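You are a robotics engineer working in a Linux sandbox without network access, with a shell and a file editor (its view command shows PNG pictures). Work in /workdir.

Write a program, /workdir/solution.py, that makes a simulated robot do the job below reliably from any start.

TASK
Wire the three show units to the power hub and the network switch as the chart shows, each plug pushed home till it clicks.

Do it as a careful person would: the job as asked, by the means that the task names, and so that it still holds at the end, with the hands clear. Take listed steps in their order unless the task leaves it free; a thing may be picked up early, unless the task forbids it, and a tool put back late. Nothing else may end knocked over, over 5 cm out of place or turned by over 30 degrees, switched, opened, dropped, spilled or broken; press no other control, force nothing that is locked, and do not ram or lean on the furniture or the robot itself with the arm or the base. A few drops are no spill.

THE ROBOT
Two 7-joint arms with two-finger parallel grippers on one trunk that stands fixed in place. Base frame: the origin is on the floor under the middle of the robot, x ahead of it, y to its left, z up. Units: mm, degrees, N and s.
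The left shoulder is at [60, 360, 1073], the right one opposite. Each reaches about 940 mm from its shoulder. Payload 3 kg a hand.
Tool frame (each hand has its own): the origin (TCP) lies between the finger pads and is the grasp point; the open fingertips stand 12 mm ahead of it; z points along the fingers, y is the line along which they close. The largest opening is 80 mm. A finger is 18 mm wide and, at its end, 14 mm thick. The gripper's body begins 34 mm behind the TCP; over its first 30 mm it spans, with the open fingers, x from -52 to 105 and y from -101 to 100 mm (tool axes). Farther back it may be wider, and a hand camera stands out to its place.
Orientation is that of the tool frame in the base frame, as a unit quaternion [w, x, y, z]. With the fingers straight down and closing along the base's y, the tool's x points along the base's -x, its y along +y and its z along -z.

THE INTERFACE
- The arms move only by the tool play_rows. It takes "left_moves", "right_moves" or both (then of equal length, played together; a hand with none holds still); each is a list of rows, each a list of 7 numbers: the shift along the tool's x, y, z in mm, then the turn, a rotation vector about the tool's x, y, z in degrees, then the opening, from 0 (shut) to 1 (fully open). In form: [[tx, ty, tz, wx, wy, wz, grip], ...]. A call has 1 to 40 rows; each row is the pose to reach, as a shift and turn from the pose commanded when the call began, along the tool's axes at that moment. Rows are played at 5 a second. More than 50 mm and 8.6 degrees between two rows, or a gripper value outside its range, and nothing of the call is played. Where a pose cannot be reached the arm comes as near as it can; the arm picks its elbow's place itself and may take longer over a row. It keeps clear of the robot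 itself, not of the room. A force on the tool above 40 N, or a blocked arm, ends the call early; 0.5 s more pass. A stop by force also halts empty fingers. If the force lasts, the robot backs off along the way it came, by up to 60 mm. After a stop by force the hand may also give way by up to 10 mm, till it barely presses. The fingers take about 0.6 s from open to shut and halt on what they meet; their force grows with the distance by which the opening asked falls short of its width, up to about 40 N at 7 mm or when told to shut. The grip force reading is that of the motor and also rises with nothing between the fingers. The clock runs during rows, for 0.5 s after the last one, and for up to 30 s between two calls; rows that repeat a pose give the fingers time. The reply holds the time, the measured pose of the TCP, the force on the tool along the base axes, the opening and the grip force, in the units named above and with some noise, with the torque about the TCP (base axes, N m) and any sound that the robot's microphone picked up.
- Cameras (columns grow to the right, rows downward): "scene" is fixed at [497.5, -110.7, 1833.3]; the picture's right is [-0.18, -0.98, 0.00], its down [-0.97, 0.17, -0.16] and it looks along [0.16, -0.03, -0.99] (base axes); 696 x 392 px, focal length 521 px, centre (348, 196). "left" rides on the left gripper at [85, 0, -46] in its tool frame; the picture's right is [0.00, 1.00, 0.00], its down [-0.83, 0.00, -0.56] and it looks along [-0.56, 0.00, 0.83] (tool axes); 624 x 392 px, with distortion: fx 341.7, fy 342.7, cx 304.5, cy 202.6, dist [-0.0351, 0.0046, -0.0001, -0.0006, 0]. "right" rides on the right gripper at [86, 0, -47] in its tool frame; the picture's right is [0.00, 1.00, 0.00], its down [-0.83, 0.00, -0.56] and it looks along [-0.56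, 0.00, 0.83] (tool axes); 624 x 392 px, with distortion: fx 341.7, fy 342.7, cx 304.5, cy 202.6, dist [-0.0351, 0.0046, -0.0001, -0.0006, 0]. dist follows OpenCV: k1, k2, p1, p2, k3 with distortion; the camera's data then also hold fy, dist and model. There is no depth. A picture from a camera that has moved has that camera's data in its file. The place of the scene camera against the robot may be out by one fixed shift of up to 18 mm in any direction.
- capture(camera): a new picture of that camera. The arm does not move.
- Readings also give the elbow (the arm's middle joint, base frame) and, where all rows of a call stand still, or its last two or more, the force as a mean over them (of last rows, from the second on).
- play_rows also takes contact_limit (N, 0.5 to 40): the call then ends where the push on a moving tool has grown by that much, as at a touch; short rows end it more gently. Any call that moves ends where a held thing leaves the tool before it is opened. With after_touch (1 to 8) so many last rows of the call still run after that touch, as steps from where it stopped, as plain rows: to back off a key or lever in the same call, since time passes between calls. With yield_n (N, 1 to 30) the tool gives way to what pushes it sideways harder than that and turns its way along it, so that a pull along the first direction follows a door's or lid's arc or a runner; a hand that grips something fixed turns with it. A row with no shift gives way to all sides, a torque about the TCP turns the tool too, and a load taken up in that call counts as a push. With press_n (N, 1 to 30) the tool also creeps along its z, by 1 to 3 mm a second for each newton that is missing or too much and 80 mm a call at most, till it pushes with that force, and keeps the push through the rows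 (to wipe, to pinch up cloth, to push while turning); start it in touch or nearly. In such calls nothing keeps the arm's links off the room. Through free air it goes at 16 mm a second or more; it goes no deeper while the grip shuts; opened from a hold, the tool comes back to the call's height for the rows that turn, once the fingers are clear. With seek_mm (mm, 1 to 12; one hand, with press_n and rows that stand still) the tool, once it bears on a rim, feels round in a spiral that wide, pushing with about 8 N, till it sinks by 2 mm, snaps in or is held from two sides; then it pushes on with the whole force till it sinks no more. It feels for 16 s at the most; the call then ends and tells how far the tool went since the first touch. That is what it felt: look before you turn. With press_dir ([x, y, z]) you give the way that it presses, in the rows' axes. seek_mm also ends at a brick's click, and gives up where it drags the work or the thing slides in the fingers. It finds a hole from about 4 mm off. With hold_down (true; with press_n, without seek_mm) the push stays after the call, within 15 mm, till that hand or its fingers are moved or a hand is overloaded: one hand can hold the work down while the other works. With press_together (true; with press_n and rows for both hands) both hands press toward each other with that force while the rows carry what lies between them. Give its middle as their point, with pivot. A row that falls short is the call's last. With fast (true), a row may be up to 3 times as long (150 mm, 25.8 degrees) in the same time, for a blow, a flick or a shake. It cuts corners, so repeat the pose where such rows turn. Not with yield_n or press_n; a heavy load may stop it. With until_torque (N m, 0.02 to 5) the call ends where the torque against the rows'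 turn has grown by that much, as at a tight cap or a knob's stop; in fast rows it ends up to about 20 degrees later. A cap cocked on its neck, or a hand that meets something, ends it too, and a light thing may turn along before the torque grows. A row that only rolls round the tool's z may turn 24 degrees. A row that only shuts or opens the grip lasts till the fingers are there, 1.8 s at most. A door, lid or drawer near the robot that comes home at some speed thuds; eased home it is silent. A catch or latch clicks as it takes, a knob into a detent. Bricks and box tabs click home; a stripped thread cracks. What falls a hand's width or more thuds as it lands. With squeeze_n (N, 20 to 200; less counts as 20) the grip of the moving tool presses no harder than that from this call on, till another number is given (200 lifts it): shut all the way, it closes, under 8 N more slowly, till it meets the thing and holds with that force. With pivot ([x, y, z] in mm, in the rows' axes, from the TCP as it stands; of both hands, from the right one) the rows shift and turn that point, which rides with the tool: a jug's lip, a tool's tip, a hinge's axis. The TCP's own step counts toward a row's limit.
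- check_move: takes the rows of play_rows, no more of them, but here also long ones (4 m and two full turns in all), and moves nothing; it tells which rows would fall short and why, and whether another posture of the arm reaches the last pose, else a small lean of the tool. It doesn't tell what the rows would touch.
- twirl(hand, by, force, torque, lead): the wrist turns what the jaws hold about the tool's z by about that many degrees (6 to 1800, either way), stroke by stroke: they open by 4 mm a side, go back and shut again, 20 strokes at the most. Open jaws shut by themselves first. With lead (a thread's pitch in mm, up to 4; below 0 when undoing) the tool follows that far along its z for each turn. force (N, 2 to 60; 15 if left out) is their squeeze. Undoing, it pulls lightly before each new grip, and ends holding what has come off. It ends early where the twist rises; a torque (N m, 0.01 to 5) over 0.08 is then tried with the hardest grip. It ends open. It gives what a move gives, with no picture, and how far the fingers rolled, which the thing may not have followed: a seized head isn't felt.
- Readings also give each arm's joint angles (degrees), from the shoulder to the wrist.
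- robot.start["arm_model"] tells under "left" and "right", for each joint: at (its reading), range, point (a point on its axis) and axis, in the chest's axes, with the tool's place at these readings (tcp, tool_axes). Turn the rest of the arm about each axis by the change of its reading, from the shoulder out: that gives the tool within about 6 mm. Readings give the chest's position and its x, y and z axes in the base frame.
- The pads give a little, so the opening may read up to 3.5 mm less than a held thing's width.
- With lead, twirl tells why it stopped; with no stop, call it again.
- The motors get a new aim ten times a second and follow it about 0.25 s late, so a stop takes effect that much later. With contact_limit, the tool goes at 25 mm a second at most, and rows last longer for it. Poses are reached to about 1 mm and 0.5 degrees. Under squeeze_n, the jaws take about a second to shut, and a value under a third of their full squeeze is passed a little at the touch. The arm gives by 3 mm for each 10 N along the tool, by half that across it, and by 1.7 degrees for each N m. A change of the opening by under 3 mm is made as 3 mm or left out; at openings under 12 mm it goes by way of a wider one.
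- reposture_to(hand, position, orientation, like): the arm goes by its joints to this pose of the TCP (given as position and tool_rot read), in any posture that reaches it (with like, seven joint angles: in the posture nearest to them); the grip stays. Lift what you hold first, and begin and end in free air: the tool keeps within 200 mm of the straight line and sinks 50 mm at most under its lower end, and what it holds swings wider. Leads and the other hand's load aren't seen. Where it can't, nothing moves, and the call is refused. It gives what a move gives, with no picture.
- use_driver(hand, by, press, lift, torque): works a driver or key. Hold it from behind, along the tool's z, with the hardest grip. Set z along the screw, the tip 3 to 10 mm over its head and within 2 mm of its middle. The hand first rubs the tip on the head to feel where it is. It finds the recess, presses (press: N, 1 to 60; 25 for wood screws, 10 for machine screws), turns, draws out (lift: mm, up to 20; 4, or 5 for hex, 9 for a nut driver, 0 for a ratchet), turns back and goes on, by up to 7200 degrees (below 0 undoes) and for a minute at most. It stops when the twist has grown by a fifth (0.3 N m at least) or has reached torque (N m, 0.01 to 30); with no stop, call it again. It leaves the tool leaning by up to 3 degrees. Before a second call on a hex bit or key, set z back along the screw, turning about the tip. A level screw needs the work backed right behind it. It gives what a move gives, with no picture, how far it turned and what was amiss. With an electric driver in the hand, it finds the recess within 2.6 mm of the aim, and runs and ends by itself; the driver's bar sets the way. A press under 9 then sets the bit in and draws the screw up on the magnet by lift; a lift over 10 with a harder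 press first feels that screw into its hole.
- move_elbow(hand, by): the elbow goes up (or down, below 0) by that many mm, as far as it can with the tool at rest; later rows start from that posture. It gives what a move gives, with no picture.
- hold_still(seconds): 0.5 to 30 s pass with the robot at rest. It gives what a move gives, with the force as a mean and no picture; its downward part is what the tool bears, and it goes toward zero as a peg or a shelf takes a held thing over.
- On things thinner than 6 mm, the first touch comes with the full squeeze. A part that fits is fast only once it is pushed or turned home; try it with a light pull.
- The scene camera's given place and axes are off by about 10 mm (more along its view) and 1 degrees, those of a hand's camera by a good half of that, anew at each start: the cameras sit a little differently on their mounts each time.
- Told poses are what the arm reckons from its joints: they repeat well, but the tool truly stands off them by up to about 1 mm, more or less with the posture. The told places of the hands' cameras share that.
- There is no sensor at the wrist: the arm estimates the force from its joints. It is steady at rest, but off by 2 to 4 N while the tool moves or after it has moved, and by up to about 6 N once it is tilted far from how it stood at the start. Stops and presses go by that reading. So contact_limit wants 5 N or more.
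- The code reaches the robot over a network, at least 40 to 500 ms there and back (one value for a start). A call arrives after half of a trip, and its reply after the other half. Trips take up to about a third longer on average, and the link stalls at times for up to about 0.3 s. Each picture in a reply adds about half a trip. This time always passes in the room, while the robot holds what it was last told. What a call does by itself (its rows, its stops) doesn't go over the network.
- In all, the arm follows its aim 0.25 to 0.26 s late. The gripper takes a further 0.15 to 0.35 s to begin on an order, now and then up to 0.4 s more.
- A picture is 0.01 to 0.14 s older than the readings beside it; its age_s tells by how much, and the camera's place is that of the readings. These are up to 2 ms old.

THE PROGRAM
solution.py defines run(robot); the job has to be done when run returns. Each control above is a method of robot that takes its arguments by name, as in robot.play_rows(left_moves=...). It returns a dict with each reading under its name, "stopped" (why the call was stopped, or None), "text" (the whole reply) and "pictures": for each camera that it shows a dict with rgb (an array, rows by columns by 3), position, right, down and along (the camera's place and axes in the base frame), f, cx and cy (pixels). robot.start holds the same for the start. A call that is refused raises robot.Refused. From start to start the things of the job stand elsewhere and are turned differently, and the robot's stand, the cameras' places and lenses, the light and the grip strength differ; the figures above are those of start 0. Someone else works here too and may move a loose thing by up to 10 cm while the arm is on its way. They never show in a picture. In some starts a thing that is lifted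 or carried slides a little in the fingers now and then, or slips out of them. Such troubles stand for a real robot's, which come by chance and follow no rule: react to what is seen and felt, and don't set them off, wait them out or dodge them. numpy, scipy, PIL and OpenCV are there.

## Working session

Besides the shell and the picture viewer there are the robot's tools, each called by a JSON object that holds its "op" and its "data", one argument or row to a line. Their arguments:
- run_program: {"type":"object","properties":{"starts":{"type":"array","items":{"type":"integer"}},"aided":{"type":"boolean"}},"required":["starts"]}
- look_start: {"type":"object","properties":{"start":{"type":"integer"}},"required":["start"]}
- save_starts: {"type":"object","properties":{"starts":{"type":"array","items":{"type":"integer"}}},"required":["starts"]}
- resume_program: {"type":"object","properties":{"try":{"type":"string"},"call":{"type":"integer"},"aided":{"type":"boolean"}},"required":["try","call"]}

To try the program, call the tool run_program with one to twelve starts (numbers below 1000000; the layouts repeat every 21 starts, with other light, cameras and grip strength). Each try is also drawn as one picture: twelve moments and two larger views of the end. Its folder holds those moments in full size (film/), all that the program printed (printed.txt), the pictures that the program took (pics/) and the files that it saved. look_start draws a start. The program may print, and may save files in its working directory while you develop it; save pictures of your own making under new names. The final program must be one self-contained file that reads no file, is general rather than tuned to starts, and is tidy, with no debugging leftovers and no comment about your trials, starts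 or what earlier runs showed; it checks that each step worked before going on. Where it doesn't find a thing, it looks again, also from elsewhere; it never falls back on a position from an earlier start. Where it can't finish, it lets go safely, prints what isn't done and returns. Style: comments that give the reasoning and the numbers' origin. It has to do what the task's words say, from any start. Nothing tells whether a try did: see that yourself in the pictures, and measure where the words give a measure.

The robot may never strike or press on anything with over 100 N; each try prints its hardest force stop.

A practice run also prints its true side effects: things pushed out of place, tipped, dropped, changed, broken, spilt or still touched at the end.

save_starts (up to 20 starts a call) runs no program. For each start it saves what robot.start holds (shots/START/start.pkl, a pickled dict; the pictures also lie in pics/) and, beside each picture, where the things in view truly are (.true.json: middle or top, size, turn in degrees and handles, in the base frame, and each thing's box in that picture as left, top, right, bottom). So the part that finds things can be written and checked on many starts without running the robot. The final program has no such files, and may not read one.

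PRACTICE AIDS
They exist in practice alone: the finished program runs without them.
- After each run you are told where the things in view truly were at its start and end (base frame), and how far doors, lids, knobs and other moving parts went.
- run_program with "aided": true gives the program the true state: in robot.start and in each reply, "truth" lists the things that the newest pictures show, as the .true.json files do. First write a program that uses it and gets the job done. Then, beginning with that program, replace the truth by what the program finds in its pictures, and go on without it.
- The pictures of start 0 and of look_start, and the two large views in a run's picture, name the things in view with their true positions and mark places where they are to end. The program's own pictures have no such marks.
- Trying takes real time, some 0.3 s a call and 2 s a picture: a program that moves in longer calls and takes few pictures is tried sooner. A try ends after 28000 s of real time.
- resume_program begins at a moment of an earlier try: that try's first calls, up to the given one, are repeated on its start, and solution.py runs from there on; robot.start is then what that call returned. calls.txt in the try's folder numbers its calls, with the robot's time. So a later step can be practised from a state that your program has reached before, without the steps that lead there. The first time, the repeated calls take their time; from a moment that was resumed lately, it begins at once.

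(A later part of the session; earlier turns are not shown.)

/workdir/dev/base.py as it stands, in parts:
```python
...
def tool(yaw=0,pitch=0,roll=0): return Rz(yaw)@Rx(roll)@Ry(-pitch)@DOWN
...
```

View /workdir/v/a.png

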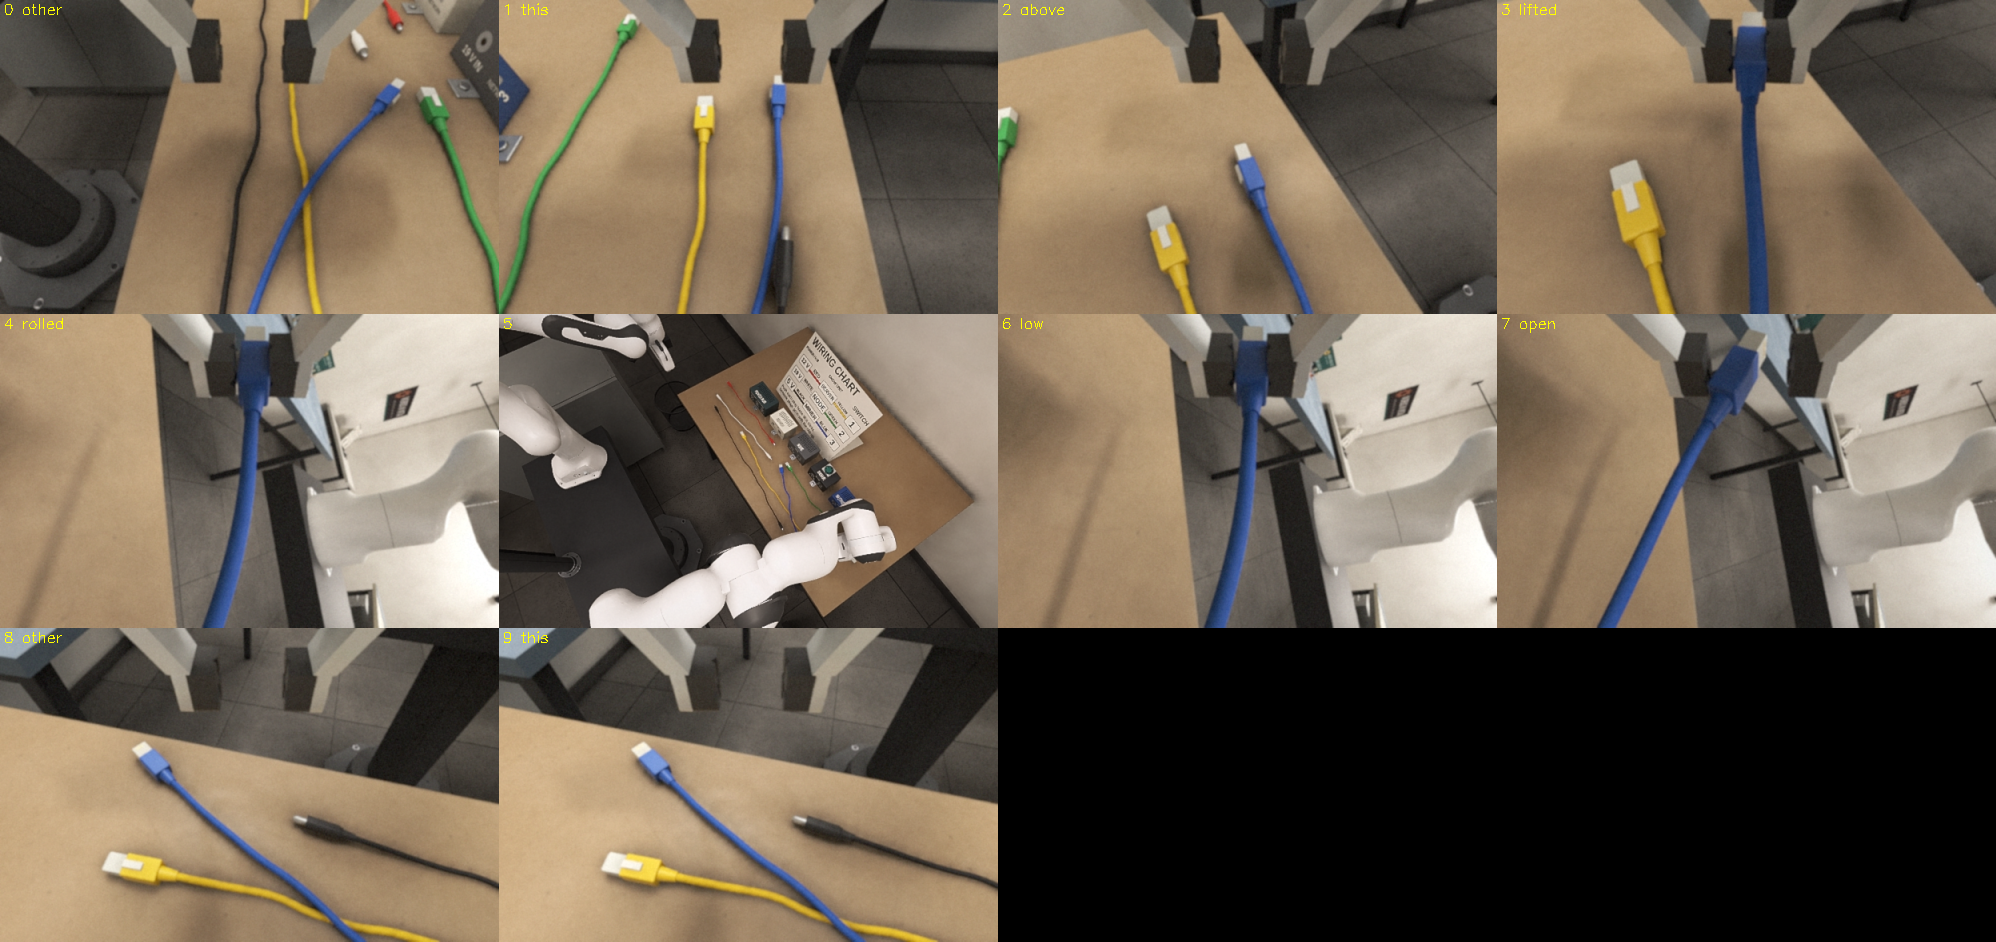

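```bash
cd /workdir; mkdir -p src; cat > src/p1_base.py <<'E'
"""Wire three show units to a power hub and a network switch, as the chart shows.

The program finds the row of sockets and calibrates both hand cameras on it. Then, plug by plug,
it surveys the table, measures the chosen plug from three close views, picks it up and pushes it
home till the click is heard. A plug that lies badly is first turned over or laid on a clear spot.
At the end every socket is looked at once more. Units: mm, degrees, N.
"""
from dataclasses import dataclass
from itertools import product

import cv2
import numpy as np
from scipy.optimize import least_squares, minimize
from scipy.spatial.transform import Rotation

# ------------------------------------------------------------------------------------ the job
# The five boxes are screwed down in one row. All sizes in this block were measured in calibrated
# close-up pictures or by touch. Per socket: its offset to the left of the row's middle, and the
# lead that the wiring chart gives it.
SOCKETS = {
    'hub 5 V': (330, 'black'), 'hub 12 V': (290, 'red'), 'hub 19 V': (250, 'white'),
    'server power': (164, 'red'), 'server network': (116, 'yellow'),
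    'node power': (24, 'white'), 'node network': (-24, 'green'),
    'miner power': (-116, 'black'), 'miner network': (-164, 'blue'),
    'switch 1': (-250, 'yellow'), 'switch 2': (-290, 'green'), 'switch 3': (-330, 'blue'),
}
POWER, NETWORK = ('red', 'white', 'black'), ('yellow', 'green', 'blue')
LEADS = POWER + NETWORK
SOCKET_HEIGHT = 33.0
# Solids of the row: offset to the left, half width, from and to behind the faces, height.
BOXES = [(290, 65, 0, 72, 66), (140, 52, 0, 72, 66), (0, 52, 0, 82, 66), (-140, 52, 0, 72, 66),
         (-290, 65, 0, 62, 66), (-140, 24, 20, 68, 79)]                # the last is the miner's fan
TAB_HALF_WIDTH, TAB_LENGTH, TAB_HEIGHT = 11, 22, 5                     # screw tab before each box

# ---------------------------------------------------------------------------------- the robot
HANDS = ('left', 'right')
SIDE = {'left': 1, 'right': -1}
OTHER = {'left': 'right', 'right': 'left'}
FULL_OPENING = 80.0
FINGERS_DOWN = np.diag([-1.0, 1.0, -1.0])
UP = np.array([0.0, 0.0, 1.0])


def rot(axis, angle):
    return Rotation.from_euler(axis, angle, degrees=True).as_matrix()


def turn(vector):
    return Rotation.from_rotvec(vector, degrees=True).as_matrix()


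def turn_vector(matrix):
    return Rotation.from_matrix(matrix).as_rotvec(degrees=True)


def attitude(heading, tilt=0.0, roll=0.0):
    """Axes (ahead, left, up) of a thing that points along heading, its nose raised by tilt."""
    return rot('z', heading) @ rot('y', -tilt) @ rot('x', roll)


def tool_axes(heading=0.0, pitch=0.0, roll=0.0):
    """Fingers down, the camera looking along heading; pitch swings the fingertips forward."""
    return attitude(heading, 0.0, roll) @ rot('y', -pitch) @ FINGERS_DOWN


def wrap(angle):
    return (angle + 180.0) % 360.0 - 180.0


def grid(*axes):
    return np.stack(np.meshgrid(*axes, indexing='ij'), -1).reshape(-1, len(axes)).astype(float)


class GiveUp(Exception):
    """The job cannot be carried on."""


class View:
    """A hand camera's picture. fix holds the shift and turn that correct the camera's told pose."""

    def __init__(self, shot, fix):
        self.shot, self.rgb = shot, shot['rgb']
        told = Rotation.from_matrix(np.array([shot['right'], shot['down'], shot['along']]).T).as_matrix()
        self.origin = shot['position'] + told @ fix[:3]
        self.axes = told @ turn(fix[3:])

    def project(self, points):
        """Pixels (column, row) of base-frame points; far outside the picture if behind the lens."""
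        local = (points - self.origin) @ self.axes
        depth = np.maximum(local[..., 2], 1e-3)
        x, y = local[..., 0] / depth, local[..., 1] / depth
        k1, k2, p1, p2 = self.shot.get('dist', np.zeros(5))[:4]
        r2 = np.minimum(x * x + y * y, 3.0)            # the lens model only holds inside the picture
        gain = 1 + r2 * (k1 + r2 * k2)
        column = self.shot['cx'] + self.shot['f'] * (x * gain + 2 * p1 * x * y + p2 * (r2 + 2 * x * x))
        row = self.shot['cy'] + self.shot.get('fy', self.shot['f']) * (y * gain + p1 * (r2 + 2 * y * y) + 2 * p2 * x * y)
        return np.where(local[..., 2:] > 5, np.clip(np.stack([column, row], -1), -1e4, 1e4), -1e4)

    def shows(self, points):
        pixels = self.project(points)
        return np.all((pixels >= 0) & (pixels <= np.array(self.rgb.shape[1::-1]) - 1), axis=-1)

    def sample(self, image, points):
        """The image's values at a 2-D array of points; zero outside the picture."""
        return cv2.remap(image, self.project(points).astype(np.float32), None, cv2.INTER_LINEAR)


class Arms:
    """Moves to absolute poses, on top of the robot's relative rows."""

    def __init__(self, robot):
        self.robot, self.reading = robot, robot.start
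        self.aim = {hand: self.pose(hand) for hand in HANDS}
        self.opening = {hand: min(self.gap(hand), FULL_OPENING) for hand in HANDS}
        self.camera_fix = {hand: np.zeros(6) for hand in HANDS}

    def pose(self, hand):
        w, x, y, z = self.reading[hand + '_tool_rot']
        return np.array(self.reading[hand + '_position'], float), Rotation.from_quat([x, y, z, w]).as_matrix()

    def gap(self, hand):
        return self.reading[hand + '_finger_gap']

    def look(self, hand):
        view = View(self.robot.capture(camera=hand)['pictures'][hand], self.camera_fix[hand])
        view.hand, view.tool, view.gap = hand, self.pose(hand), self.gap(hand)
        return view

    @staticmethod
    def split(hand, axes):
        """Heading and lean of a tool. The heading is unwrapped to the range of that arm's last
        joint (some 120 degrees outward, 210 inward), so that no path winds it past its stop."""
        x, y, z, w = Rotation.from_matrix(axes @ FINGERS_DOWN).as_quat()
        heading = wrap(np.degrees(2 * np.arctan2(z, w)) + 35 * SIDE[hand]) - 35 * SIDE[hand]
        return heading, turn_vector(rot('z', -heading) @ axes @ FINGERS_DOWN)

    @staticmethod
    def reach_left(hand, position, axes):
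        """Millimetres by which the arm could still stretch at this pose. From the arm model: the
        wrist lies 207 mm behind the TCP and 88 mm off the tool's axis, at most 719 from the shoulder."""
        arm = position - 207 * axes[:, 2] - [60, 360 * SIDE[hand], 1073]
        along = arm @ axes[:, 2]
        return 719 - np.hypot(along, np.sqrt(arm @ arm - along ** 2) - 88)

    def path(self, hand, poses, step, angle_step=7.0):
        """Poses at most step mm and angle_step degrees apart, from the present aim through poses."""
        path, (start, start_axes) = [], self.aim[hand]
        for end, end_axes in poses:
            (h0, lean0), (h1, lean1) = self.split(hand, start_axes), self.split(hand, end_axes)
            angle = np.hypot(h1 - h0, np.linalg.norm(lean1 - lean0))
            count = int(np.ceil(max(np.linalg.norm(end - start) / step, angle / angle_step, 1e-3)))
            for t in np.arange(1, count + 1) / count:
                axes = rot('z', h0 + t * (h1 - h0)) @ turn(lean0 + t * (lean1 - lean0)) @ FINGERS_DOWN
                path.append((start + t * (end - start), axes))
            start, start_axes = end, end_axes
        return path

    def rows(self, hand, path):
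        """Rows for a path. A turn past half a circle keeps its sense, so that rows stay close."""
        origin, frame = self.aim[hand]
        rows, last = [], np.zeros(3)
        for position, axes in path:
            vector = turn_vector(frame.T @ axes)
            if np.linalg.norm(vector - last) > 180:
                vector *= 1 - 360 / np.linalg.norm(vector)
            rows.append([*(frame.T @ (position - origin)), *vector, self.opening[hand] / FULL_OPENING])
            last = vector
        return np.array(rows).tolist()

    def play(self, paths, **options):
        """Play the paths of one or both hands together. True if nothing stopped them."""
        length = max(map(len, paths.values()))
        paths = {hand: path + path[-1:] * (length - len(path)) for hand, path in paths.items()}
        per_call = 24 if length > 40 or not options else 40     # 24 rows turn by under half a circle
        for first in range(0, length, per_call):
            parts = {hand: path[first:first + per_call] for hand, path in paths.items()}
            moves = {hand + '_moves': self.rows(hand, part) for hand, part in parts.items()}
            self.reading = self.robot.play_rows(**moves, **options)
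            for hand, part in parts.items():
                position, axes = self.pose(hand)
                astray = (np.linalg.norm(position - part[-1][0]) > 3
                          or np.linalg.norm(turn_vector(axes.T @ part[-1][1])) > 2)
                cut = self.reading['stopped'] or 'press_n' in options or (astray and 'out of reach' in self.reading['text'])
                self.aim[hand] = (position, axes) if cut else part[-1]
            if self.reading['stopped']:
                return False
        return True

    def go(self, hand, *poses, step=40.0, opening=None, **options):
        """Move through poses, and rest for one row so that the arm settles. True if it arrived."""
        if opening is not None:
            self.opening[hand] = opening
        path = self.path(hand, poses, step)
        done = self.play({hand: path + path[-1:]}, **options)
        return done and np.linalg.norm(self.pose(hand)[0] - poses[-1][0]) < 5

    def go_both(self, poses):
        paths = {hand: self.path(hand, [pose], 45.0) for hand, pose in poses.items()}
        return self.play({hand: path + path[-1:] for hand, path in paths.items()})

    def grip(self, hand, opening):
        self.opening[hand] = opening
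        self.play({hand: [self.aim[hand]] * 2})

    def can_reach(self, hand, *poses):
        rows = self.rows(hand, self.path(hand, poses, 150.0, 30.0))
        try:
            return 'fall short' not in self.robot.check_move(**{hand + '_moves': rows})['text']
        except self.robot.Refused:
            return False

E
cat > src/p2_row.py <<'E'

# ------------------------------------------------------------- finding the sockets, calibration
class Row:
    """The row of boxes as one arm finds it (the arms' told poses differ by a millimetre or two).
    Its axes: into the sockets, to the left along the row, up. Its origin: on the table, below the
    middle of the line of sockets."""

    def __init__(self, middle, heading=0.0, shifts=None):
        self.heading, self.axes = heading, rot('z', heading)
        self.origin = np.asarray(middle, float) - SOCKET_HEIGHT * UP
        self.table = self.origin[2]
        shifts = np.zeros((len(SOCKETS), 3)) if shifts is None else shifts
        self.sockets = {name: self.world([0, offset, SOCKET_HEIGHT]) + shift
                        for (name, (offset, _)), shift in zip(SOCKETS.items(), shifts)}

    def world(self, local):
        return self.origin + np.asarray(local, float) @ self.axes.T

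    def local(self, points):
        return (points - self.origin) @ self.axes


def socket_template(name, pitch):
    """How a socket looks from ahead, at pitch mm a pixel: a dark hole in a grey bezel."""
    steps = np.arange(-round(11.5 / pitch), round(11.5 / pitch) + 1) * pitch
    y, z = np.meshgrid(steps, -steps)

    def inside(distance):
        return np.clip(0.5 - distance / max(0.8, 2 * pitch), 0, 1)

    if SOCKETS[name][1] in POWER:
        bezel, hole = inside(np.hypot(y, z) - 8.6), inside(np.hypot(y, z) - 3.0)
    else:
        bezel = inside(np.maximum(abs(y) - 10.0, abs(z) - 8.5))
        hole = np.maximum(inside(np.maximum(abs(y) - 6.3, abs(z) - 4.3)),
                          inside(np.maximum(abs(y) - 2.3, abs(z - 6.3) - 0.8)))   # the clip's notch
    face = 1.8 if name.startswith('server') else 0.3           # only the server is lighter than it
    return (face * (1 - bezel) + bezel * (1 - hole) + 0.25 * hole).astype(np.float32)


def front_picture(view, points):
    """Brightness at points. Blue is left out: in it, the switch is as bright as its bezels."""
    return view.sample(view.rgb, points)[..., :2].mean(-1).astype(np.float32)


def find_row(view):
    """Search upright planes ahead of the camera for the pattern of the twelve sockets.
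    Returns the sum of their matches and the middle of the pattern."""
    best = (0.0, None)
    for ahead in np.arange(150.0, 480.0, 6.0):
        ys, zs = np.arange(800.0, -801.0, -1.0), view.origin[2] - np.arange(120.0, 460.0)
        points = np.stack(np.broadcast_arrays(view.origin[0] + ahead, ys[None], zs[:, None]), -1)
        picture = front_picture(view, points)
        picture[::2, ::2] += 6                                  # keeps blank areas from matching
        matches, total = {}, 0.0
        for name, (offset, lead) in SOCKETS.items():
            kind = (lead in POWER, name.startswith('server'))
            if kind not in matches:
                match = cv2.matchTemplate(picture, socket_template(name, 1.0), cv2.TM_CCOEFF_NORMED)
                matches[kind] = cv2.dilate(np.maximum(match - 0.4, 0) / 0.6, np.ones((3, 5)))
            total = total + matches[kind][:, 330 - offset:matches[kind].shape[1] - 330 - offset]
        _, score, _, (column, row) = cv2.minMaxLoc(total)
        if score > best[0]:
            best = (score, points[row + 12, column + 342])       # + half a template, + half the row
    return best


def find_socket(view, row, name, radius):
    """The pixel of a socket that lies within radius of where it is expected, or None."""
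    pitch, centre = 0.25, row.sockets[name]
    sight = centre - view.origin
    steps = np.arange(-round((11.5 + radius) / pitch), round((11.5 + radius) / pitch) + 1) * pitch
    corners = centre + grid([0], [-12, 12], [-12, 12]) @ row.axes.T
    if sight @ row.axes[:, 0] < 0.5 * np.linalg.norm(sight) or not view.shows(corners).all():
        return None
    picture = front_picture(view, centre - steps[None, :, None] * row.axes[:, 1] - steps[:, None, None] * UP)
    match = cv2.matchTemplate(picture, socket_template(name, pitch), cv2.TM_CCOEFF_NORMED)
    _, score, _, (column, line) = cv2.minMaxLoc(match)
    if score < 0.75 or not (0 < column < len(match) - 1 and 0 < line < len(match) - 1):
        return None
    middle = (len(match) - 1) / 2
    return view.project(centre - (column - middle) * pitch * row.axes[:, 1] - (line - middle) * pitch * UP)


def adjust(views, row, fix, radius):
    """Fit the camera's mount error and the row's pose to the sockets seen in all views.
    Returns the row, the camera's fix and how many sightings agree with them within 0.6 mm."""
    seen = []
    for view in views:
        current = View(view.shot, fix)
        found = {name: find_socket(current, row, name, radius) for name in SOCKETS}
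        found = {name: pixel for name, pixel in found.items() if pixel is not None}
        if found:
            seen.append((view.shot, list(found), np.array(list(found.values()))))

    def unpack(x):
        return Row(x[6:9], x[9], np.repeat(x[10:].reshape(5, 3), [3, 2, 2, 2, 3], axis=0))

    def misses(x):
        trial, result = unpack(x), [np.zeros((0, 2))]
        for shot, names, pixels in seen:
            view, points = View(shot, x[:6]), np.array([trial.sockets[name] for name in names])
            result.append((view.project(points) - pixels) * ((points - view.origin) @ view.axes[:, 2:]) / shot['f'])
        return np.concatenate(result)

    def residuals(x):
        # Sightings are good to about 0.3 mm. The mount is told to about 6 mm and 0.6 degrees,
        # and a single box may stand a little off the row.
        return np.concatenate([misses(x).ravel() / 0.3, x[:3] / 8, x[3:6] / 0.8, (x[6:9] - start[6:9]) / 30,
                               x[9:10] / 5, x[10:] / 0.5])

    start = np.concatenate([fix, row.origin + SOCKET_HEIGHT * UP, [row.heading], np.zeros(15)])
    x = least_squares(residuals, start, loss='soft_l1', x_scale='jac').x
    return unpack(x), x[:6], int(np.sum(np.linalg.norm(misses(x), axis=1) < 0.6))


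def locate_row(arms):
    """The middle of the sockets as each hand first sees it, from the start's height. The two
    findings must agree; if they do not, the hands look again from other places."""
    height = np.mean([arms.pose(hand)[0][2] for hand in HANDS])
    for x, y, drop in ((570, 190, 50), (600, 260, 80), (520, 150, 60), (480, 300, 30)):
        arms.go_both({hand: (np.array([x, y * SIDE[hand], max(height - drop, 980.0)]), tool_axes(0, 12))
                      for hand in HANDS})
        found = {hand: find_row(arms.look(hand)) for hand in HANDS}
        scores, middles = zip(*found.values())
        if min(scores) > 2.0 and np.linalg.norm(middles[0] - middles[1]) < 45:
            return dict(zip(HANDS, middles))
    raise GiveUp('the row of boxes was not found')


def calibrate(arms, hand, middle):
    """Look at the sockets with the hand turned about all three axes, which tells the camera's place
    on the hand. Poses: before the faces, outward, above the table; heading, pitch, roll."""
    far = [(140, 230, 170, 0, 15, 0), (120, 300, 140, -30, 15, 0), (120, 150, 140, 35, 10, 0)]
    near = [(70, 120, 105, -15, 20, 0), (85, 150, 105, 0, 22, -20), (85, 230, 105, 0, 22, 20),
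            (55, 230, 95, 0, 0, 0), (50, 290, 85, 0, 15, 0)]
    spare = [(100, 200, 120, 20, 15, 10), (100, 260, 120, -20, 5, -10), (60, 170, 90, 0, 15, 0),
             (130, 100, 130, 0, 20, 0)]
    side, row, views = SIDE[hand], Row(middle), []
    for batch, radii in ((far, (14, 5)), (near, (7, 3)), (spare, (7, 3))):
        for before, outward, above, heading, pitch, roll in batch:
            arms.go(hand, (row.world([-before, side * outward, above]),
                           tool_axes(row.heading + side * heading, pitch, side * roll)))
            views.append(arms.look(hand))
        for radius in radii:
            row, arms.camera_fix[hand], agreeing = adjust(views, row, arms.camera_fix[hand], radius)
        if batch is not far and agreeing >= 24:
            return row
    raise GiveUp(f'the {hand} camera could not be calibrated')

E
cat > dev/t2.py <<'E'
import pickle,time
exec(open('src/p1_base.py').read()+open('src/p2_row.py').read())
for i in [0,1,3,8,9,12,17]:
    d=pickle.load(open(f'shots/{i}/start.pkl','rb'))['pictures']; t=time.time()
    print(i,[(round(s,1),m.round(0)) for s,m in (find_row(View(d[h],np.zeros(6))) for h in HANDS)],'%.1f'%(time.time()-t))
for st in (0,8,16):
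    log=[p for p in pickle.load(open(f'runs/004_start{st}/log.pkl','rb')) if p['tag']=='cal']
    for h in HANDS:
        vs=[View(p,np.zeros(6)) for p in log if p['cam']==h]; t=time.time()
        s,m=find_row(vs[0]); row=Row(m); fix=np.zeros(6)
        for r in (14,5): row,fix,n=adjust(vs[1:4],row,fix,r)
        for r in (7,3): row,fix,n=adjust(vs[1:9],row,fix,r)
        print(st,h,round(s,1),m.round(0),row.origin.round(1),round(row.heading,2),fix.round(2),n,'%.1f'%(time.time()-t))
E
python3 dev/t2.py
```

```text
0 [(6.0, array([809., -97., 764.])), (8.8, array([ 803., -110.,  766.]))] 6.9
1 [(8.0, array([789.,  -7., 784.])), (8.2, array([790.,   3., 769.]))] 6.9
3 [(6.7, array([795.,  51., 776.])), (6.5, array([798.,  50., 772.]))] 7.0
8 [(4.7, array([789.,   1., 774.])), (7.7, array([794.,   3., 779.]))] 7.3
9 [(6.9, array([804.,  -1., 772.])), (6.8, array([796.,  -6., 769.]))] 7.2
12 [(6.9, array([ 785., -104.,  784.])), (7.7, array([ 795., -109.,  772.]))] 7.4
17 [(5.3, array([809.,   8., 760.])), (9.6, array([790.,  -6., 786.]))] 7.2
0 left 7.0 [811. -98. 765.] [ 800.  -100.7  739.5] 0.01 [ -2.49  -3.09 -15.29  -0.11   0.09   0.08] 34 4.8
0 right 7.2 [ 804. -108.  767.] [ 800.8 -100.1  740.8] 0.03 [-0.07  0.05 -7.12 -0.14  0.81  0.04] 37 5.4
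8 left 4.6 [797.   1. 770.] [799.1  -1.2 739.5] 0.04 [-2.17  0.18  1.62 -0.43  0.11 -0.76] 34 5.2
8 right 7.0 [792.   2. 779.] [798.7  -1.7 740.9] 0.13 [-1.07  0.61  7.27 -0.24 -0.18 -0.18] 36 5.3
16 left 7.1 [791.  46. 782.] [799.9  50.2 740.6] 0.02 [1.25 2.71 9.35 0.2  0.65 0.2 ] 36 5.0
16 right 7.1 [803.  49. 772.] [799.7  50.4 740.8] -0.12 [ 3.28 -3.83 -8.5  -0.42 -0.31  0.08] 37 4.9
```

```bash
cd /workdir; df -h . | tail -1; cat > dev/debug.py <<'E'

# ======== development harness (not part of the final program)
import pickle as _pickle, sys as _sys, time as _time, builtins as _builtins
_LOG = open('log.txt', 'w'); _VIEWS = []; _N = [0]; _T = [0.0]; _T0 = _time.time()
def print(*a, **k): _builtins.print('## [%d t=%.0f]' % (_N[0], _T[0]), *a, file=_LOG, flush=True)
class _Spy:
    def __init__(s, r): s._r = r; s.start = r.start; s.Refused = r.Refused
    def __getattr__(s, name):
        def call(**k):
            _N[0] += 1
            who = [f for f in (_sys._getframe(i).f_code.co_name for i in range(1, 5)) if f not in ('go', 'play', 'grip', 'look', 'go_both', 'can_reach', '<dictcomp>', '<listcomp>', '<genexpr>')][:1]
            r = getattr(s._r, name)(**k); _T[0] = r.get('t', _T[0]); s.truth = r.get('truth')
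            if name == 'capture':
                _builtins.print(_N[0], 'pic', k['camera'], who[0], file=_LOG, flush=True)
            else:
                hs = [h for h in HANDS if h + '_moves' in k] or [k.get('hand', 'left')]; h = hs[0]
                ex = [l[:150] if 'as much as was asked' not in l else 'touch' for l in r['text'].split('\n') if not l.startswith(('left_', 'right_', 'chest', 't:')) and 'joints allow' not in l]
                o = {a: b for a, b in k.items() if 'moves' not in a and a not in ('press_dir', 'pivot')}
                if name == 'check_move': _builtins.print(_N[0], 'check', h, ex, file=_LOG, flush=True)
                else: _builtins.print(_N[0], who[0] if who else '', '+'.join(hs), o or '', 't', r['t'], r[h + '_position'], 'F', r[h + '_wrist_force'], 'gap', r[h + '_finger_gap'], ex or '', file=_LOG, flush=True)
            return r
        return call
_look = Arms.look
def _spy_look(self, hand):
    v = _look(self, hand); v.n = _N[0]
    _VIEWS.append(dict(n=_N[0], hand=hand, shot={k: x for k, x in v.shot.items() if k != 'rgb'}, fix=self.camera_fix[hand].copy(), tool=v.tool, gap=v.gap,
                       who=_sys._getframe(1).f_code.co_name, truth=self.robot.truth, tag=getattr(self, 'tag', None)))
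    return v
Arms.look = _spy_look
_ROWS = {}; _calibrate = calibrate
def calibrate(arms, hand, middle):
    r = _calibrate(arms, hand, middle); _ROWS[hand] = (r.origin + [0, 0, SOCKET_HEIGHT], r.heading); print('row', hand, r.origin.round(1), round(r.heading, 2), arms.camera_fix[hand].round(2)); return r
_run = run
def run(robot):
    spy = _Spy(robot)
    try: _run(spy)
    finally:
        _pickle.dump(dict(views=_VIEWS, rows=_ROWS, extra=globals().get('_EXTRA')), open('log.pkl', 'wb'))
        print('END real %.0f cpu %.0f' % (_time.time() - _T0, _time.process_time()))
E
cat > dev/collect.py <<'E'
def run(robot):
    arms = Arms(robot); mids = locate_row(arms); rows = {}
    def over(h, y): return rows[h].world([-204, y, 207]), tool_axes(rows[h].heading, -5)
    for h in HANDS:
        arms.go(OTHER[h], (np.array([560, mids[h][1] - SIDE[h] * 440, 980.]), tool_axes(0, 0)))
        rows[h] = calibrate(arms, h, mids[h])
    plugs = {}
    for yl, yr in ((140, -420), (420, -140)):
        arms.go_both({'left': over('left', yl), 'right': over('right', yr)})
        for h in HANDS:
            arms.tag = 'over'; arms.look(h)
            for t in robot.truth:
                if 'plug' in t['name']: plugs[(t['name'], t['centre'][1] // 30)] = t
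    rng = np.random.default_rng(int(robot.start['left_position'][0] * 10))
    plugs = list(plugs.values())
    for h in HANDS:
        mine = [t for t in plugs if (t['centre'][1] > mids[h][1]) == (h == 'left')]
        mine.sort(key=lambda t: -(t['name'][:3] in ('bla', 'whi')) * 0.4 - rng.random() - (t['centre'][0] > 770))
        arms.go(OTHER[h], over(OTHER[h], -SIDE[h] * 420))
        for t in mine[:3]:
            same = [u['centre'][1] for u in plugs if u['name'] == t['name']]
            head = 90 if t['centre'][1] >= max(same) else -90
            c = np.array(t['centre']); A = attitude(head)
            arms.tag = t
            for (dx, dy, dz, pitch) in [(-5, 55, 100, 12), (-5, -55, 100, 12), (55, 0, 85, -18)]:
                p = c + A @ [dx, dy, dz]; p[0] = min(p[0], 790)
                arms.go(h, (p, tool_axes(head, pitch)), opening=80); arms.look(h)
E
cat src/p1_base.py src/p2_row.py dev/collect.py dev/debug.py > solution.py
```

```text
/dev/vda        252G  1.7G   80G   3% /
```

{"op": "run_program", "data": {
  "starts": [0,6,8,9,17,18,10,2],
  "aided": true
}}

```text
start 0: the program ran to its end; ended at 101 s after 82 calls; force stops 0; side effects: none; picture: runs/008_start0/film.png
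truly, at the start (base frame, mm): red power lead middle [715.0, 140.0, 744.0]; red power plug middle [664.0, 310.0, 745.0], turned 12.0 degrees; red power plug middle [756.0, -32.0, 745.0], turned -173.0 degrees; blue network lead middle [642.0, -355.0, 744.0]; blue network plug middle [688.0, -528.0, 746.0], turned -168.0 degrees; blue network plug middle [582.0, -186.0, 747.0], turned 23.0 degrees; white power lead middle [713.0, 102.0, 744.0]; white power plug middle [652.0, -73.0, 746.0], turned 162.0 degrees; white power plug middle [764.0, 281.0, 745.0], turned -10.0 degrees; yellow network lead middle [731.0, -223.0, 744.0]; yellow network plug middle [662.0, 24.0, 746.0], turned 17.0 degrees; yellow network plug middle [767.0, -475.0, 746.0], turned -178.0 degrees; black power lead middle [626.0, -93.0, 742.0]; black power plug middle [634.0, 201.0, 745.0], turned -2.0 degrees; black power plug middle [609.0, -386.0, 745.0], turned 179.0 degrees; green network lead middle [736.0, -307.0, 743.0]
truly, at the end (base frame, mm): red power lead middle [715.0, 140.0, 744.0]; red power plug middle [664.0, 310.0, 745.0], turned 12.0 degrees; red power plug middle [756.0, -32.0, 745.0], turned -173.0 degrees; blue network lead middle [642.0, -355.0, 744.0]; blue network plug middle [688.0, -528.0, 746.0], turned -168.0 degrees; blue network plug middle [582.0, -186.0, 747.0], turned 23.0 degrees; white power lead middle [713.0, 102.0, 744.0]; white power plug middle [652.0, -73.0, 746.0], turned 162.0 degrees; white power plug middle [764.0, 281.0, 745.0], turned -10.0 degrees; yellow network lead middle [731.0, -223.0, 744.0]; yellow network plug middle [662.0, 24.0, 746.0], turned 17.0 degrees; yellow network plug middle [767.0, -475.0, 746.0], turned -178.0 degrees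; black power lead middle [626.0, -93.0, 742.0]; black power plug middle [634.0, 201.0, 745.0], turned -2.0 degrees; black power plug middle [609.0, -386.0, 745.0], turned 179.0 degrees; green network lead middle [736.0, -307.0, 743.0]

start 6: the program ran to its end; ended at 104 s after 83 calls; force stops 0; side effects: none; picture: runs/008_start6/film.png
truly, at the start (base frame, mm): red power lead middle [741.0, 295.0, 743.0]; red power plug middle [726.0, 472.0, 745.0], turned 5.0 degrees; red power plug middle [756.0, 118.0, 745.0], turned -175.0 degrees; blue network lead middle [616.0, -182.0, 744.0]; blue network plug middle [663.0, -355.0, 746.0], turned -166.0 degrees; blue network plug middle [579.0, -7.0, 747.0], turned 7.0 degrees; white power lead middle [662.0, 252.0, 743.0]; white power plug middle [655.0, 67.0, 745.0], turned 173.0 degrees; white power plug middle [646.0, 437.0, 745.0], turned 8.0 degrees; yellow network lead middle [734.0, -4.0, 745.0]; yellow network plug middle [696.0, 251.0, 747.0], turned 98.0 degrees; yellow network plug middle [775.0, -259.0, 747.0], turned 118.0 degrees; black power lead middle [599.0, 51.0, 742.0]; black power plug middle [591.0, 346.0, 745.0], turned 4.0 degrees; black power plug middle [571.0, -240.0, 745.0], turned 171.0 degrees; green network lead middle [760.0, -203.0, 744.0]
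truly, at the end (base frame, mm): red power lead middle [741.0, 295.0, 743.0]; red power plug middle [726.0, 472.0, 745.0], turned 5.0 degrees; red power plug middle [756.0, 118.0, 745.0], turned -175.0 degrees; blue network lead middle [616.0, -182.0, 744.0]; blue network plug middle [663.0, -355.0, 746.0], turned -166.0 degrees; blue network plug middle [579.0, -7.0, 747.0], turned 7.0 degrees; white power lead middle [662.0, 252.0, 743.0]; white power plug middle [655.0, 67.0, 745.0], turned 173.0 degrees; white power plug middle [646.0, 437.0, 745.0], turned 8.0 degrees; yellow network lead middle [734.0, -4.0, 745.0]; yellow network plug middle [696.0, 251.0, 747.0], turned 98.0 degrees; yellow network plug middle [775.0, -259.0, 747.0], turned 118.0 degrees; black power lead middle [599.0, 51.0, 742.0]; black power plug middle [591.0, 346.0, 745.0], turned 4.0 degrees; black power plug middle [571.0, -240.0, 745.0], turned 171.0 degrees; green network lead middle [760.0, -203.0, 744.0]

start 8: the program ran to its end; ended at 116 s after 82 calls; force stops 0; side effects: none; picture: runs/008_start8/film.png
truly, at the start (base frame, mm): red power lead middle [776.0, 271.0, 743.0]; red power plug middle [821.0, 443.0, 745.0], turned -14.0 degrees; red power plug middle [735.0, 98.0, 745.0], turned 166.0 degrees; blue network lead middle [674.0, -189.0, 743.0]; blue network plug middle [655.0, -367.0, 746.0], turned 178.0 degrees; blue network plug middle [691.0, -10.0, 746.0], turned -1.0 degrees; white power lead middle [662.0, 238.0, 743.0]; white power plug middle [674.0, 53.0, 745.0], turned -176.0 degrees; white power plug middle [650.0, 423.0, 745.0], turned 4.0 degrees; yellow network lead middle [570.0, 45.0, 744.0]; yellow network plug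 middle [554.0, 300.0, 746.0], turned 0.0 degrees; yellow network plug middle [553.0, -206.0, 746.0], turned 163.0 degrees; black power lead middle [620.0, 9.0, 742.0]; black power plug middle [623.0, 303.0, 745.0], turned 10.0 degrees; black power plug middle [620.0, -286.0, 745.0], turned 180.0 degrees; green network lead middle [655.0, -157.0, 745.0]
truly, at the end (base frame, mm): red power lead middle [776.0, 271.0, 743.0]; red power plug middle [821.0, 443.0, 745.0], turned -14.0 degrees; red power plug middle [735.0, 98.0, 745.0], turned 166.0 degrees; blue network lead middle [674.0, -189.0, 743.0]; blue network plug middle [691.0, -10.0, 746.0], turned -1.0 degrees; white power lead middle [662.0, 238.0, 743.0]; white power plug middle [674.0, 53.0, 745.0], turned -176.0 degrees; yellow network lead middle [570.0, 45.0, 744.0]; yellow network plug middle [554.0, 300.0, 746.0], turned 0.0 degrees; yellow network plug middle [553.0, -206.0, 746.0], turned 163.0 degrees; black power lead middle [620.0, 9.0, 742.0]; black power plug middle [623.0, 303.0, 745.0], turned 10.0 degrees; black power plug middle [620.0, -286.0, 745.0], turned 180.0 degrees; green network lead middle [655.0, -157.0, 745.0]; green network plug middle [535.0, 11.0, 746.0], turned 40.0 degrees; green network plug middle [731.0, -345.0, 746.0], turned -170.0 degrees

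start 9: the program ran to its end; ended at 124 s after 83 calls; force stops 0; side effects: none; picture: runs/008_start9/film.png
truly, at the start (base frame, mm): red power lead middle [763.0, 249.0, 743.0]; red power plug middle [767.0, 427.0, 745.0], turned -1.0 degrees; red power plug middle [758.0, 71.0, 745.0], turned 179.0 degrees; blue network lead middle [739.0, -229.0, 770.0]; blue network plug middle [661.0, -385.0, 747.0], turned 159.0 degrees; blue network plug middle [837.0, -88.0, 810.0], turned -39.0 degrees; white power lead middle [642.0, 177.0, 743.0]; white power plug middle [648.0, -7.0, 745.0], turned -167.0 degrees; white power plug middle [667.0, 361.0, 745.0], turned -11.0 degrees; yellow network lead middle [704.0, 43.0, 743.0]; yellow network plug middle [746.0, 297.0, 746.0], turned -9.0 degrees; yellow network plug middle [662.0, -211.0, 746.0], turned 170.0 degrees; black power lead middle [634.0, -107.0, 743.0]; black power plug middle [607.0, 184.0, 745.0], turned 23.0 degrees; black power plug middle [631.0, -402.0, 745.0], turned -177.0 degrees; green network lead middle [620.0, -125.0, 745.0]
truly, at the end (base frame, mm): red power lead middle [763.0, 249.0, 743.0]; red power plug middle [767.0, 427.0, 745.0], turned -1.0 degrees; red power plug middle [758.0, 71.0, 745.0], turned 179.0 degrees; blue network lead middle [739.0, -229.0, 770.0]; blue network plug middle [661.0, -385.0, 747.0], turned 159.0 degrees; blue network plug middle [837.0, -88.0, 810.0], turned -39.0 degrees; white power lead middle [642.0, 177.0, 743.0]; white power plug middle [648.0, -7.0, 745.0], turned -167.0 degrees; white power plug middle [667.0, 361.0, 745.0], turned -11.0 degrees; yellow network lead middle [704.0, 43.0, 743.0]; yellow network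 plug middle [746.0, 297.0, 746.0], turned -9.0 degrees; black power lead middle [634.0, -107.0, 743.0]; black power plug middle [607.0, 184.0, 745.0], turned 23.0 degrees; black power plug middle [631.0, -402.0, 745.0], turned -177.0 degrees; green network lead middle [620.0, -125.0, 745.0]; green network plug middle [583.0, 79.0, 746.0], turned 10.0 degrees

start 17: the program ran to its end; ended at 125 s after 84 calls; force stops 0; side effects: none; picture: runs/008_start17/film.png
truly, at the start (base frame, mm): red power lead middle [728.0, 298.0, 743.0]; red power plug middle [740.0, 475.0, 745.0], turned -1.0 degrees; red power plug middle [700.0, 123.0, 745.0], turned 166.0 degrees; blue network lead middle [773.0, -253.0, 743.0]; blue network plug middle [777.0, -432.0, 746.0], turned -177.0 degrees; blue network plug middle [785.0, -74.0, 746.0], turned -8.0 degrees; white power lead middle [630.0, 236.0, 743.0]; white power plug middle [607.0, 51.0, 745.0], turned 173.0 degrees; white power plug middle [654.0, 420.0, 745.0], turned -7.0 degrees; yellow network lead middle [766.0, 92.0, 744.0]; yellow network plug middle [792.0, 348.0, 747.0], turned -5.0 degrees; yellow network plug middle [756.0, -165.0, 748.0], turned -177.0 degrees; black power lead middle [656.0, 150.0, 742.0]; black power plug middle [696.0, 443.0, 745.0], turned -8.0 degrees; black power plug middle [616.0, -143.0, 745.0], turned 172.0 degrees; green network lead middle [666.0, -226.0, 743.0]
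truly, at the end (base frame, mm): red power lead middle [728.0, 298.0, 743.0]; red power plug middle [740.0, 475.0, 745.0], turned -1.0 degrees; red power plug middle [700.0, 123.0, 745.0], turned 166.0 degrees; blue network lead middle [773.0, -253.0, 743.0]; blue network plug middle [777.0, -432.0, 746.0], turned -177.0 degrees; blue network plug middle [785.0, -74.0, 746.0], turned -8.0 degrees; white power lead middle [630.0, 236.0, 743.0]; white power plug middle [607.0, 51.0, 745.0], turned 173.0 degrees; white power plug middle [654.0, 420.0, 745.0], turned -7.0 degrees; yellow network lead middle [766.0, 92.0, 744.0]; yellow network plug middle [792.0, 348.0, 747.0], turned -5.0 degrees; yellow network plug middle [756.0, -165.0, 748.0], turned -177.0 degrees; black power lead middle [656.0, 150.0, 742.0]; black power plug middle [696.0, 443.0, 745.0], turned -8.0 degrees; black power plug middle [616.0, -143.0, 745.0], turned 172.0 degrees; green network lead middle [666.0, -226.0, 743.0]

start 18: the program ran to its end; ended at 111 s after 83 calls; force stops 0; side effects: none; picture: runs/008_start18/film.png
truly, at the start (base frame, mm): red power lead middle [758.0, 185.0, 743.0]; red power plug middle [758.0, 363.0, 745.0], turned 0.0 degrees; red power plug middle [758.0, 8.0, 745.0], turned -180.0 degrees; blue network lead middle [617.0, -268.0, 746.0]; blue network plug middle [579.0, -439.0, 747.0], turned 111.0 degrees; blue network plug middle [712.0, -120.0, 747.0], turned 46.0 degrees; white power lead middle [693.0, 144.0, 743.0]; white power plug middle [707.0, -41.0, 745.0], turned -176.0 degrees; white power plug middle [679.0, 330.0, 745.0], turned 4.0 degrees; yellow network lead middle [641.0, -159.0, 743.0]; yellow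 network plug middle [667.0, 96.0, 746.0], turned -5.0 degrees; yellow network plug middle [637.0, -416.0, 746.0], turned -176.0 degrees; black power lead middle [610.0, -15.0, 742.0]; black power plug middle [638.0, 279.0, 745.0], turned -6.0 degrees; black power plug middle [581.0, -309.0, 745.0], turned 173.0 degrees; green network lead middle [742.0, -338.0, 743.0]
truly, at the end (base frame, mm): red power lead middle [758.0, 185.0, 743.0]; red power plug middle [758.0, 8.0, 745.0], turned -180.0 degrees; blue network lead middle [617.0, -268.0, 746.0]; blue network plug middle [579.0, -439.0, 747.0], turned 111.0 degrees; blue network plug middle [712.0, -120.0, 747.0], turned 46.0 degrees; white power lead middle [693.0, 144.0, 743.0]; white power plug middle [707.0, -41.0, 745.0], turned -176.0 degrees; yellow network lead middle [641.0, -159.0, 743.0]; yellow network plug middle [667.0, 96.0, 746.0], turned -5.0 degrees; yellow network plug middle [637.0, -416.0, 746.0], turned -176.0 degrees; black power lead middle [610.0, -15.0, 742.0]; black power plug middle [581.0, -309.0, 745.0], turned 173.0 degrees; green network lead middle [742.0, -338.0, 743.0]; green network plug middle [749.0, -130.0, 746.0], turned -2.0 degrees; green network plug middle [735.0, -545.0, 746.0], turned 178.0 degrees

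start 10: the program ran to its end; ended at 110 s after 83 calls; force stops 0; side effects: none; picture: runs/008_start10/film.png
truly, at the start (base frame, mm): red power lead middle [748.0, 203.0, 743.0]; red power plug middle [740.0, 380.0, 745.0], turned 2.0 degrees; red power plug middle [755.0, 25.0, 745.0], turned -178.0 degrees; blue network lead middle [600.0, -157.0, 743.0]; blue network plug middle [621.0, -335.0, 746.0], turned -173.0 degrees; blue network plug middle [580.0, 21.0, 750.0], turned 7.0 degrees; white power lead middle [706.0, 198.0, 743.0]; white power plug middle [712.0, 12.0, 745.0], turned -178.0 degrees; white power plug middle [700.0, 384.0, 745.0], turned 2.0 degrees; yellow network lead middle [661.0, -9.0, 743.0]; yellow network plug middle [664.0, 249.0, 746.0], turned -1.0 degrees; yellow network plug middle [658.0, -266.0, 746.0], turned 179.0 degrees; black power lead middle [568.0, -47.0, 742.0]; black power plug middle [616.0, 245.0, 745.0], turned -6.0 degrees; black power plug middle [553.0, -339.0, 745.0], turned -172.0 degrees; green network lead middle [725.0, -265.0, 743.0]
truly, at the end (base frame, mm): red power lead middle [748.0, 203.0, 743.0]; red power plug middle [740.0, 380.0, 745.0], turned 2.0 degrees; red power plug middle [755.0, 25.0, 745.0], turned -178.0 degrees; blue network lead middle [600.0, -157.0, 743.0]; blue network plug middle [621.0, -335.0, 746.0], turned -173.0 degrees; blue network plug middle [580.0, 21.0, 750.0], turned 7.0 degrees; white power lead middle [706.0, 198.0, 743.0]; white power plug middle [712.0, 12.0, 745.0], turned -178.0 degrees; white power plug middle [700.0, 384.0, 745.0], turned 2.0 degrees; yellow network lead middle [661.0, -9.0, 743.0]; yellow network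 plug middle [664.0, 249.0, 746.0], turned -1.0 degrees; yellow network plug middle [658.0, -266.0, 746.0], turned 179.0 degrees; black power lead middle [568.0, -47.0, 742.0]; black power plug middle [616.0, 245.0, 745.0], turned -6.0 degrees; black power plug middle [553.0, -339.0, 745.0], turned -172.0 degrees; green network lead middle [725.0, -265.0, 743.0]

start 2: the program ran to its end; ended at 118 s after 83 calls; force stops 0; side effects: none; picture: runs/008_start2/film.png
truly, at the start (base frame, mm): red power lead middle [745.0, 241.0, 743.0]; red power plug middle [731.0, 418.0, 745.0], turned 5.0 degrees; red power plug middle [759.0, 64.0, 745.0], turned -175.0 degrees; blue network lead middle [719.0, -237.0, 745.0]; blue network plug middle [694.0, -414.0, 746.0], turned -180.0 degrees; blue network plug middle [784.0, -72.0, 747.0], turned -28.0 degrees; white power lead middle [683.0, 218.0, 743.0]; white power plug middle [672.0, 33.0, 745.0], turned 178.0 degrees; white power plug middle [687.0, 404.0, 745.0], turned 0.0 degrees; yellow network lead middle [630.0, -37.0, 744.0]; yellow network plug middle [665.0, 218.0, 746.0], turned -6.0 degrees; yellow network plug middle [587.0, -291.0, 747.0], turned 172.0 degrees; black power lead middle [594.0, -64.0, 742.0]; black power plug middle [553.0, 229.0, 745.0], turned 8.0 degrees; black power plug middle [638.0, -355.0, 745.0], turned -177.0 degrees; green network lead middle [743.0, -172.0, 743.0]
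truly, at the end (base frame, mm): red power lead middle [745.0, 241.0, 743.0]; red power plug middle [731.0, 418.0, 745.0], turned 5.0 degrees; red power plug middle [759.0, 64.0, 745.0], turned -175.0 degrees; blue network lead middle [719.0, -237.0, 745.0]; blue network plug middle [694.0, -414.0, 746.0], turned -180.0 degrees; white power lead middle [683.0, 218.0, 743.0]; white power plug middle [672.0, 33.0, 745.0], turned 178.0 degrees; white power plug middle [687.0, 404.0, 745.0], turned 0.0 degrees; yellow network lead middle [630.0, -37.0, 744.0]; yellow network plug middle [665.0, 218.0, 746.0], turned -6.0 degrees; yellow network plug middle [587.0, -291.0, 747.0], turned 172.0 degrees; black power lead middle [594.0, -64.0, 742.0]; black power plug middle [553.0, 229.0, 745.0], turned 8.0 degrees; black power plug middle [638.0, -355.0, 745.0], turned -177.0 degrees; green network lead middle [743.0, -172.0, 743.0]; green network plug middle [716.0, 33.0, 746.0], turned 3.0 degrees
```

```bash
cd /workdir; grep -h "##" runs/008_*/log.txt; grep -h "reach\|stopped" runs/008_*/log.txt | cut -c1-250 | head -20
```

```text
## [20 t=29] row left [ 800.  -100.4  739.4] 0.01 [ -2.41  -3.14 -15.27  -0.08   0.15   0.09]
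## [37 t=48] row right [800.6 -99.5 741.6] 0.01 [ 0.3   0.51 -7.38 -0.13  0.87  0.09]
## [82 t=101] END real 129 cpu 11
## [20 t=29] row left [799.8 -50.2 739.6] 0.01 [  0.67  -0.28 -11.78  -0.61   1.05   0.17]
## [37 t=50] row right [799.9 -50.9 740.7] -0.0 [ 3.18 -4.02 -0.85 -0.54  0.75  0.13]
## [83 t=109] END real 122 cpu 11
## [20 t=32] row left [799.2   0.9 740.6] -0.01 [ -5.08   0.36 -15.47   0.11  -0.27  -0.27]
## [37 t=55] row right [797.4   0.  740.8] 0.16 [ 4.1   0.33  9.29  0.11  0.09 -0.11]
## [84 t=125] END real 141 cpu 11
## [20 t=30] row left [ 798.8 -100.3  740.4] -0.07 [ 3.42 -0.83 -5.41 -0.12 -0.06  0.23]
## [37 t=51] row right [ 799.2 -100.6  741.6] -0.04 [-1.9   5.68 -9.92 -0.73  0.06 -0.38]
## [83 t=110] END real 138 cpu 11
## [20 t=31] row left [ 8.001e+02 -1.000e-01  7.399e+02] 0.1 [ -1.13   2.31 -10.15  -0.12   0.78   0.28]
## [37 t=54] row right [8.005e+02 5.000e-01 7.413e+02] 0.02 [-2.02 -1.73 18.51 -0.31  0.21  0.29]
## [83 t=118] END real 126 cpu 11
## [20 t=28] row left [799.3  50.7 740.2] 0.03 [ 1.44  7.11 -3.69 -0.27 -0.08  0.16]
## [37 t=48] row right [799.6  49.4 741.9] 0.05 [ 0.97 -6.94 -5.65  0.39 -0.23 -0.3 ]
## [83 t=104] END real 117 cpu 11
## [20 t=32] row left [799.6  -1.4 739.9] 0.06 [-2.78  0.58  1.47 -0.47  0.19 -0.76]
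## [37 t=55] row right [799.6  -1.1 741.1] -0.07 [ 0.26  1.35  7.31 -0.11 -0.4  -0.08]
## [82 t=116] END real 125 cpu 11
## [20 t=32] row left [800.7   1.1 739.6] 0.1 [ 3.2  -3.54 -4.69 -0.09  0.15  0.05]
## [37 t=55] row right [7.997e+02 6.000e-01 7.408e+02] 0.05 [ 4.46  3.61 -0.74 -0.32  0.52  0.18]
## [83 t=124] END real 142 cpu 11
70 call right  t 106.6 [784.9, -37.4, 835.0] F [0.2, -0.3, -0.2] gap 79.9 ['right hand out of reach, approached as far as the arm can: row 4 (row 4: the arm is stretched; short by 7.0 mm and 3.0 degrees)']
62 call left  t 83.0 [697.3, -85.3, 831.4] F [0.7, 0.5, -0.6] gap 80.0 ['left hand out of reach, approached as far as the arm can: row 5 (row 5: the arm is stretched; short by 14.0 mm and 5.0 degrees)']
69 call right  t 100.1 [784.2, -36.2, 835.9] F [-0.2, 1.0, -1.0] gap 80.0 ['right hand out of reach, approached as far as the arm can: row 4 (row 4: the arm is stretched; short by 7.0 mm and 3.0 degrees)']
75 call right  t 93.4 [784.2, 12.7, 843.4] F [0.7, 0.5, -0.3] gap 80.1 ['right hand out of reach, approached as far as the arm can: row 2 (row 2: the arm is stretched; short by 10.0 mm and 5.0 degrees)']
69 call right  t 104.1 [789.3, -50.4, 898.7] F [-3.4, 0.6, 0.3] gap 80.1 ['right hand out of reach, approached as far as the arm can: row 4 (row 4: the arm is stretched; short by 6.0 mm and 3.0 degrees)']
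```

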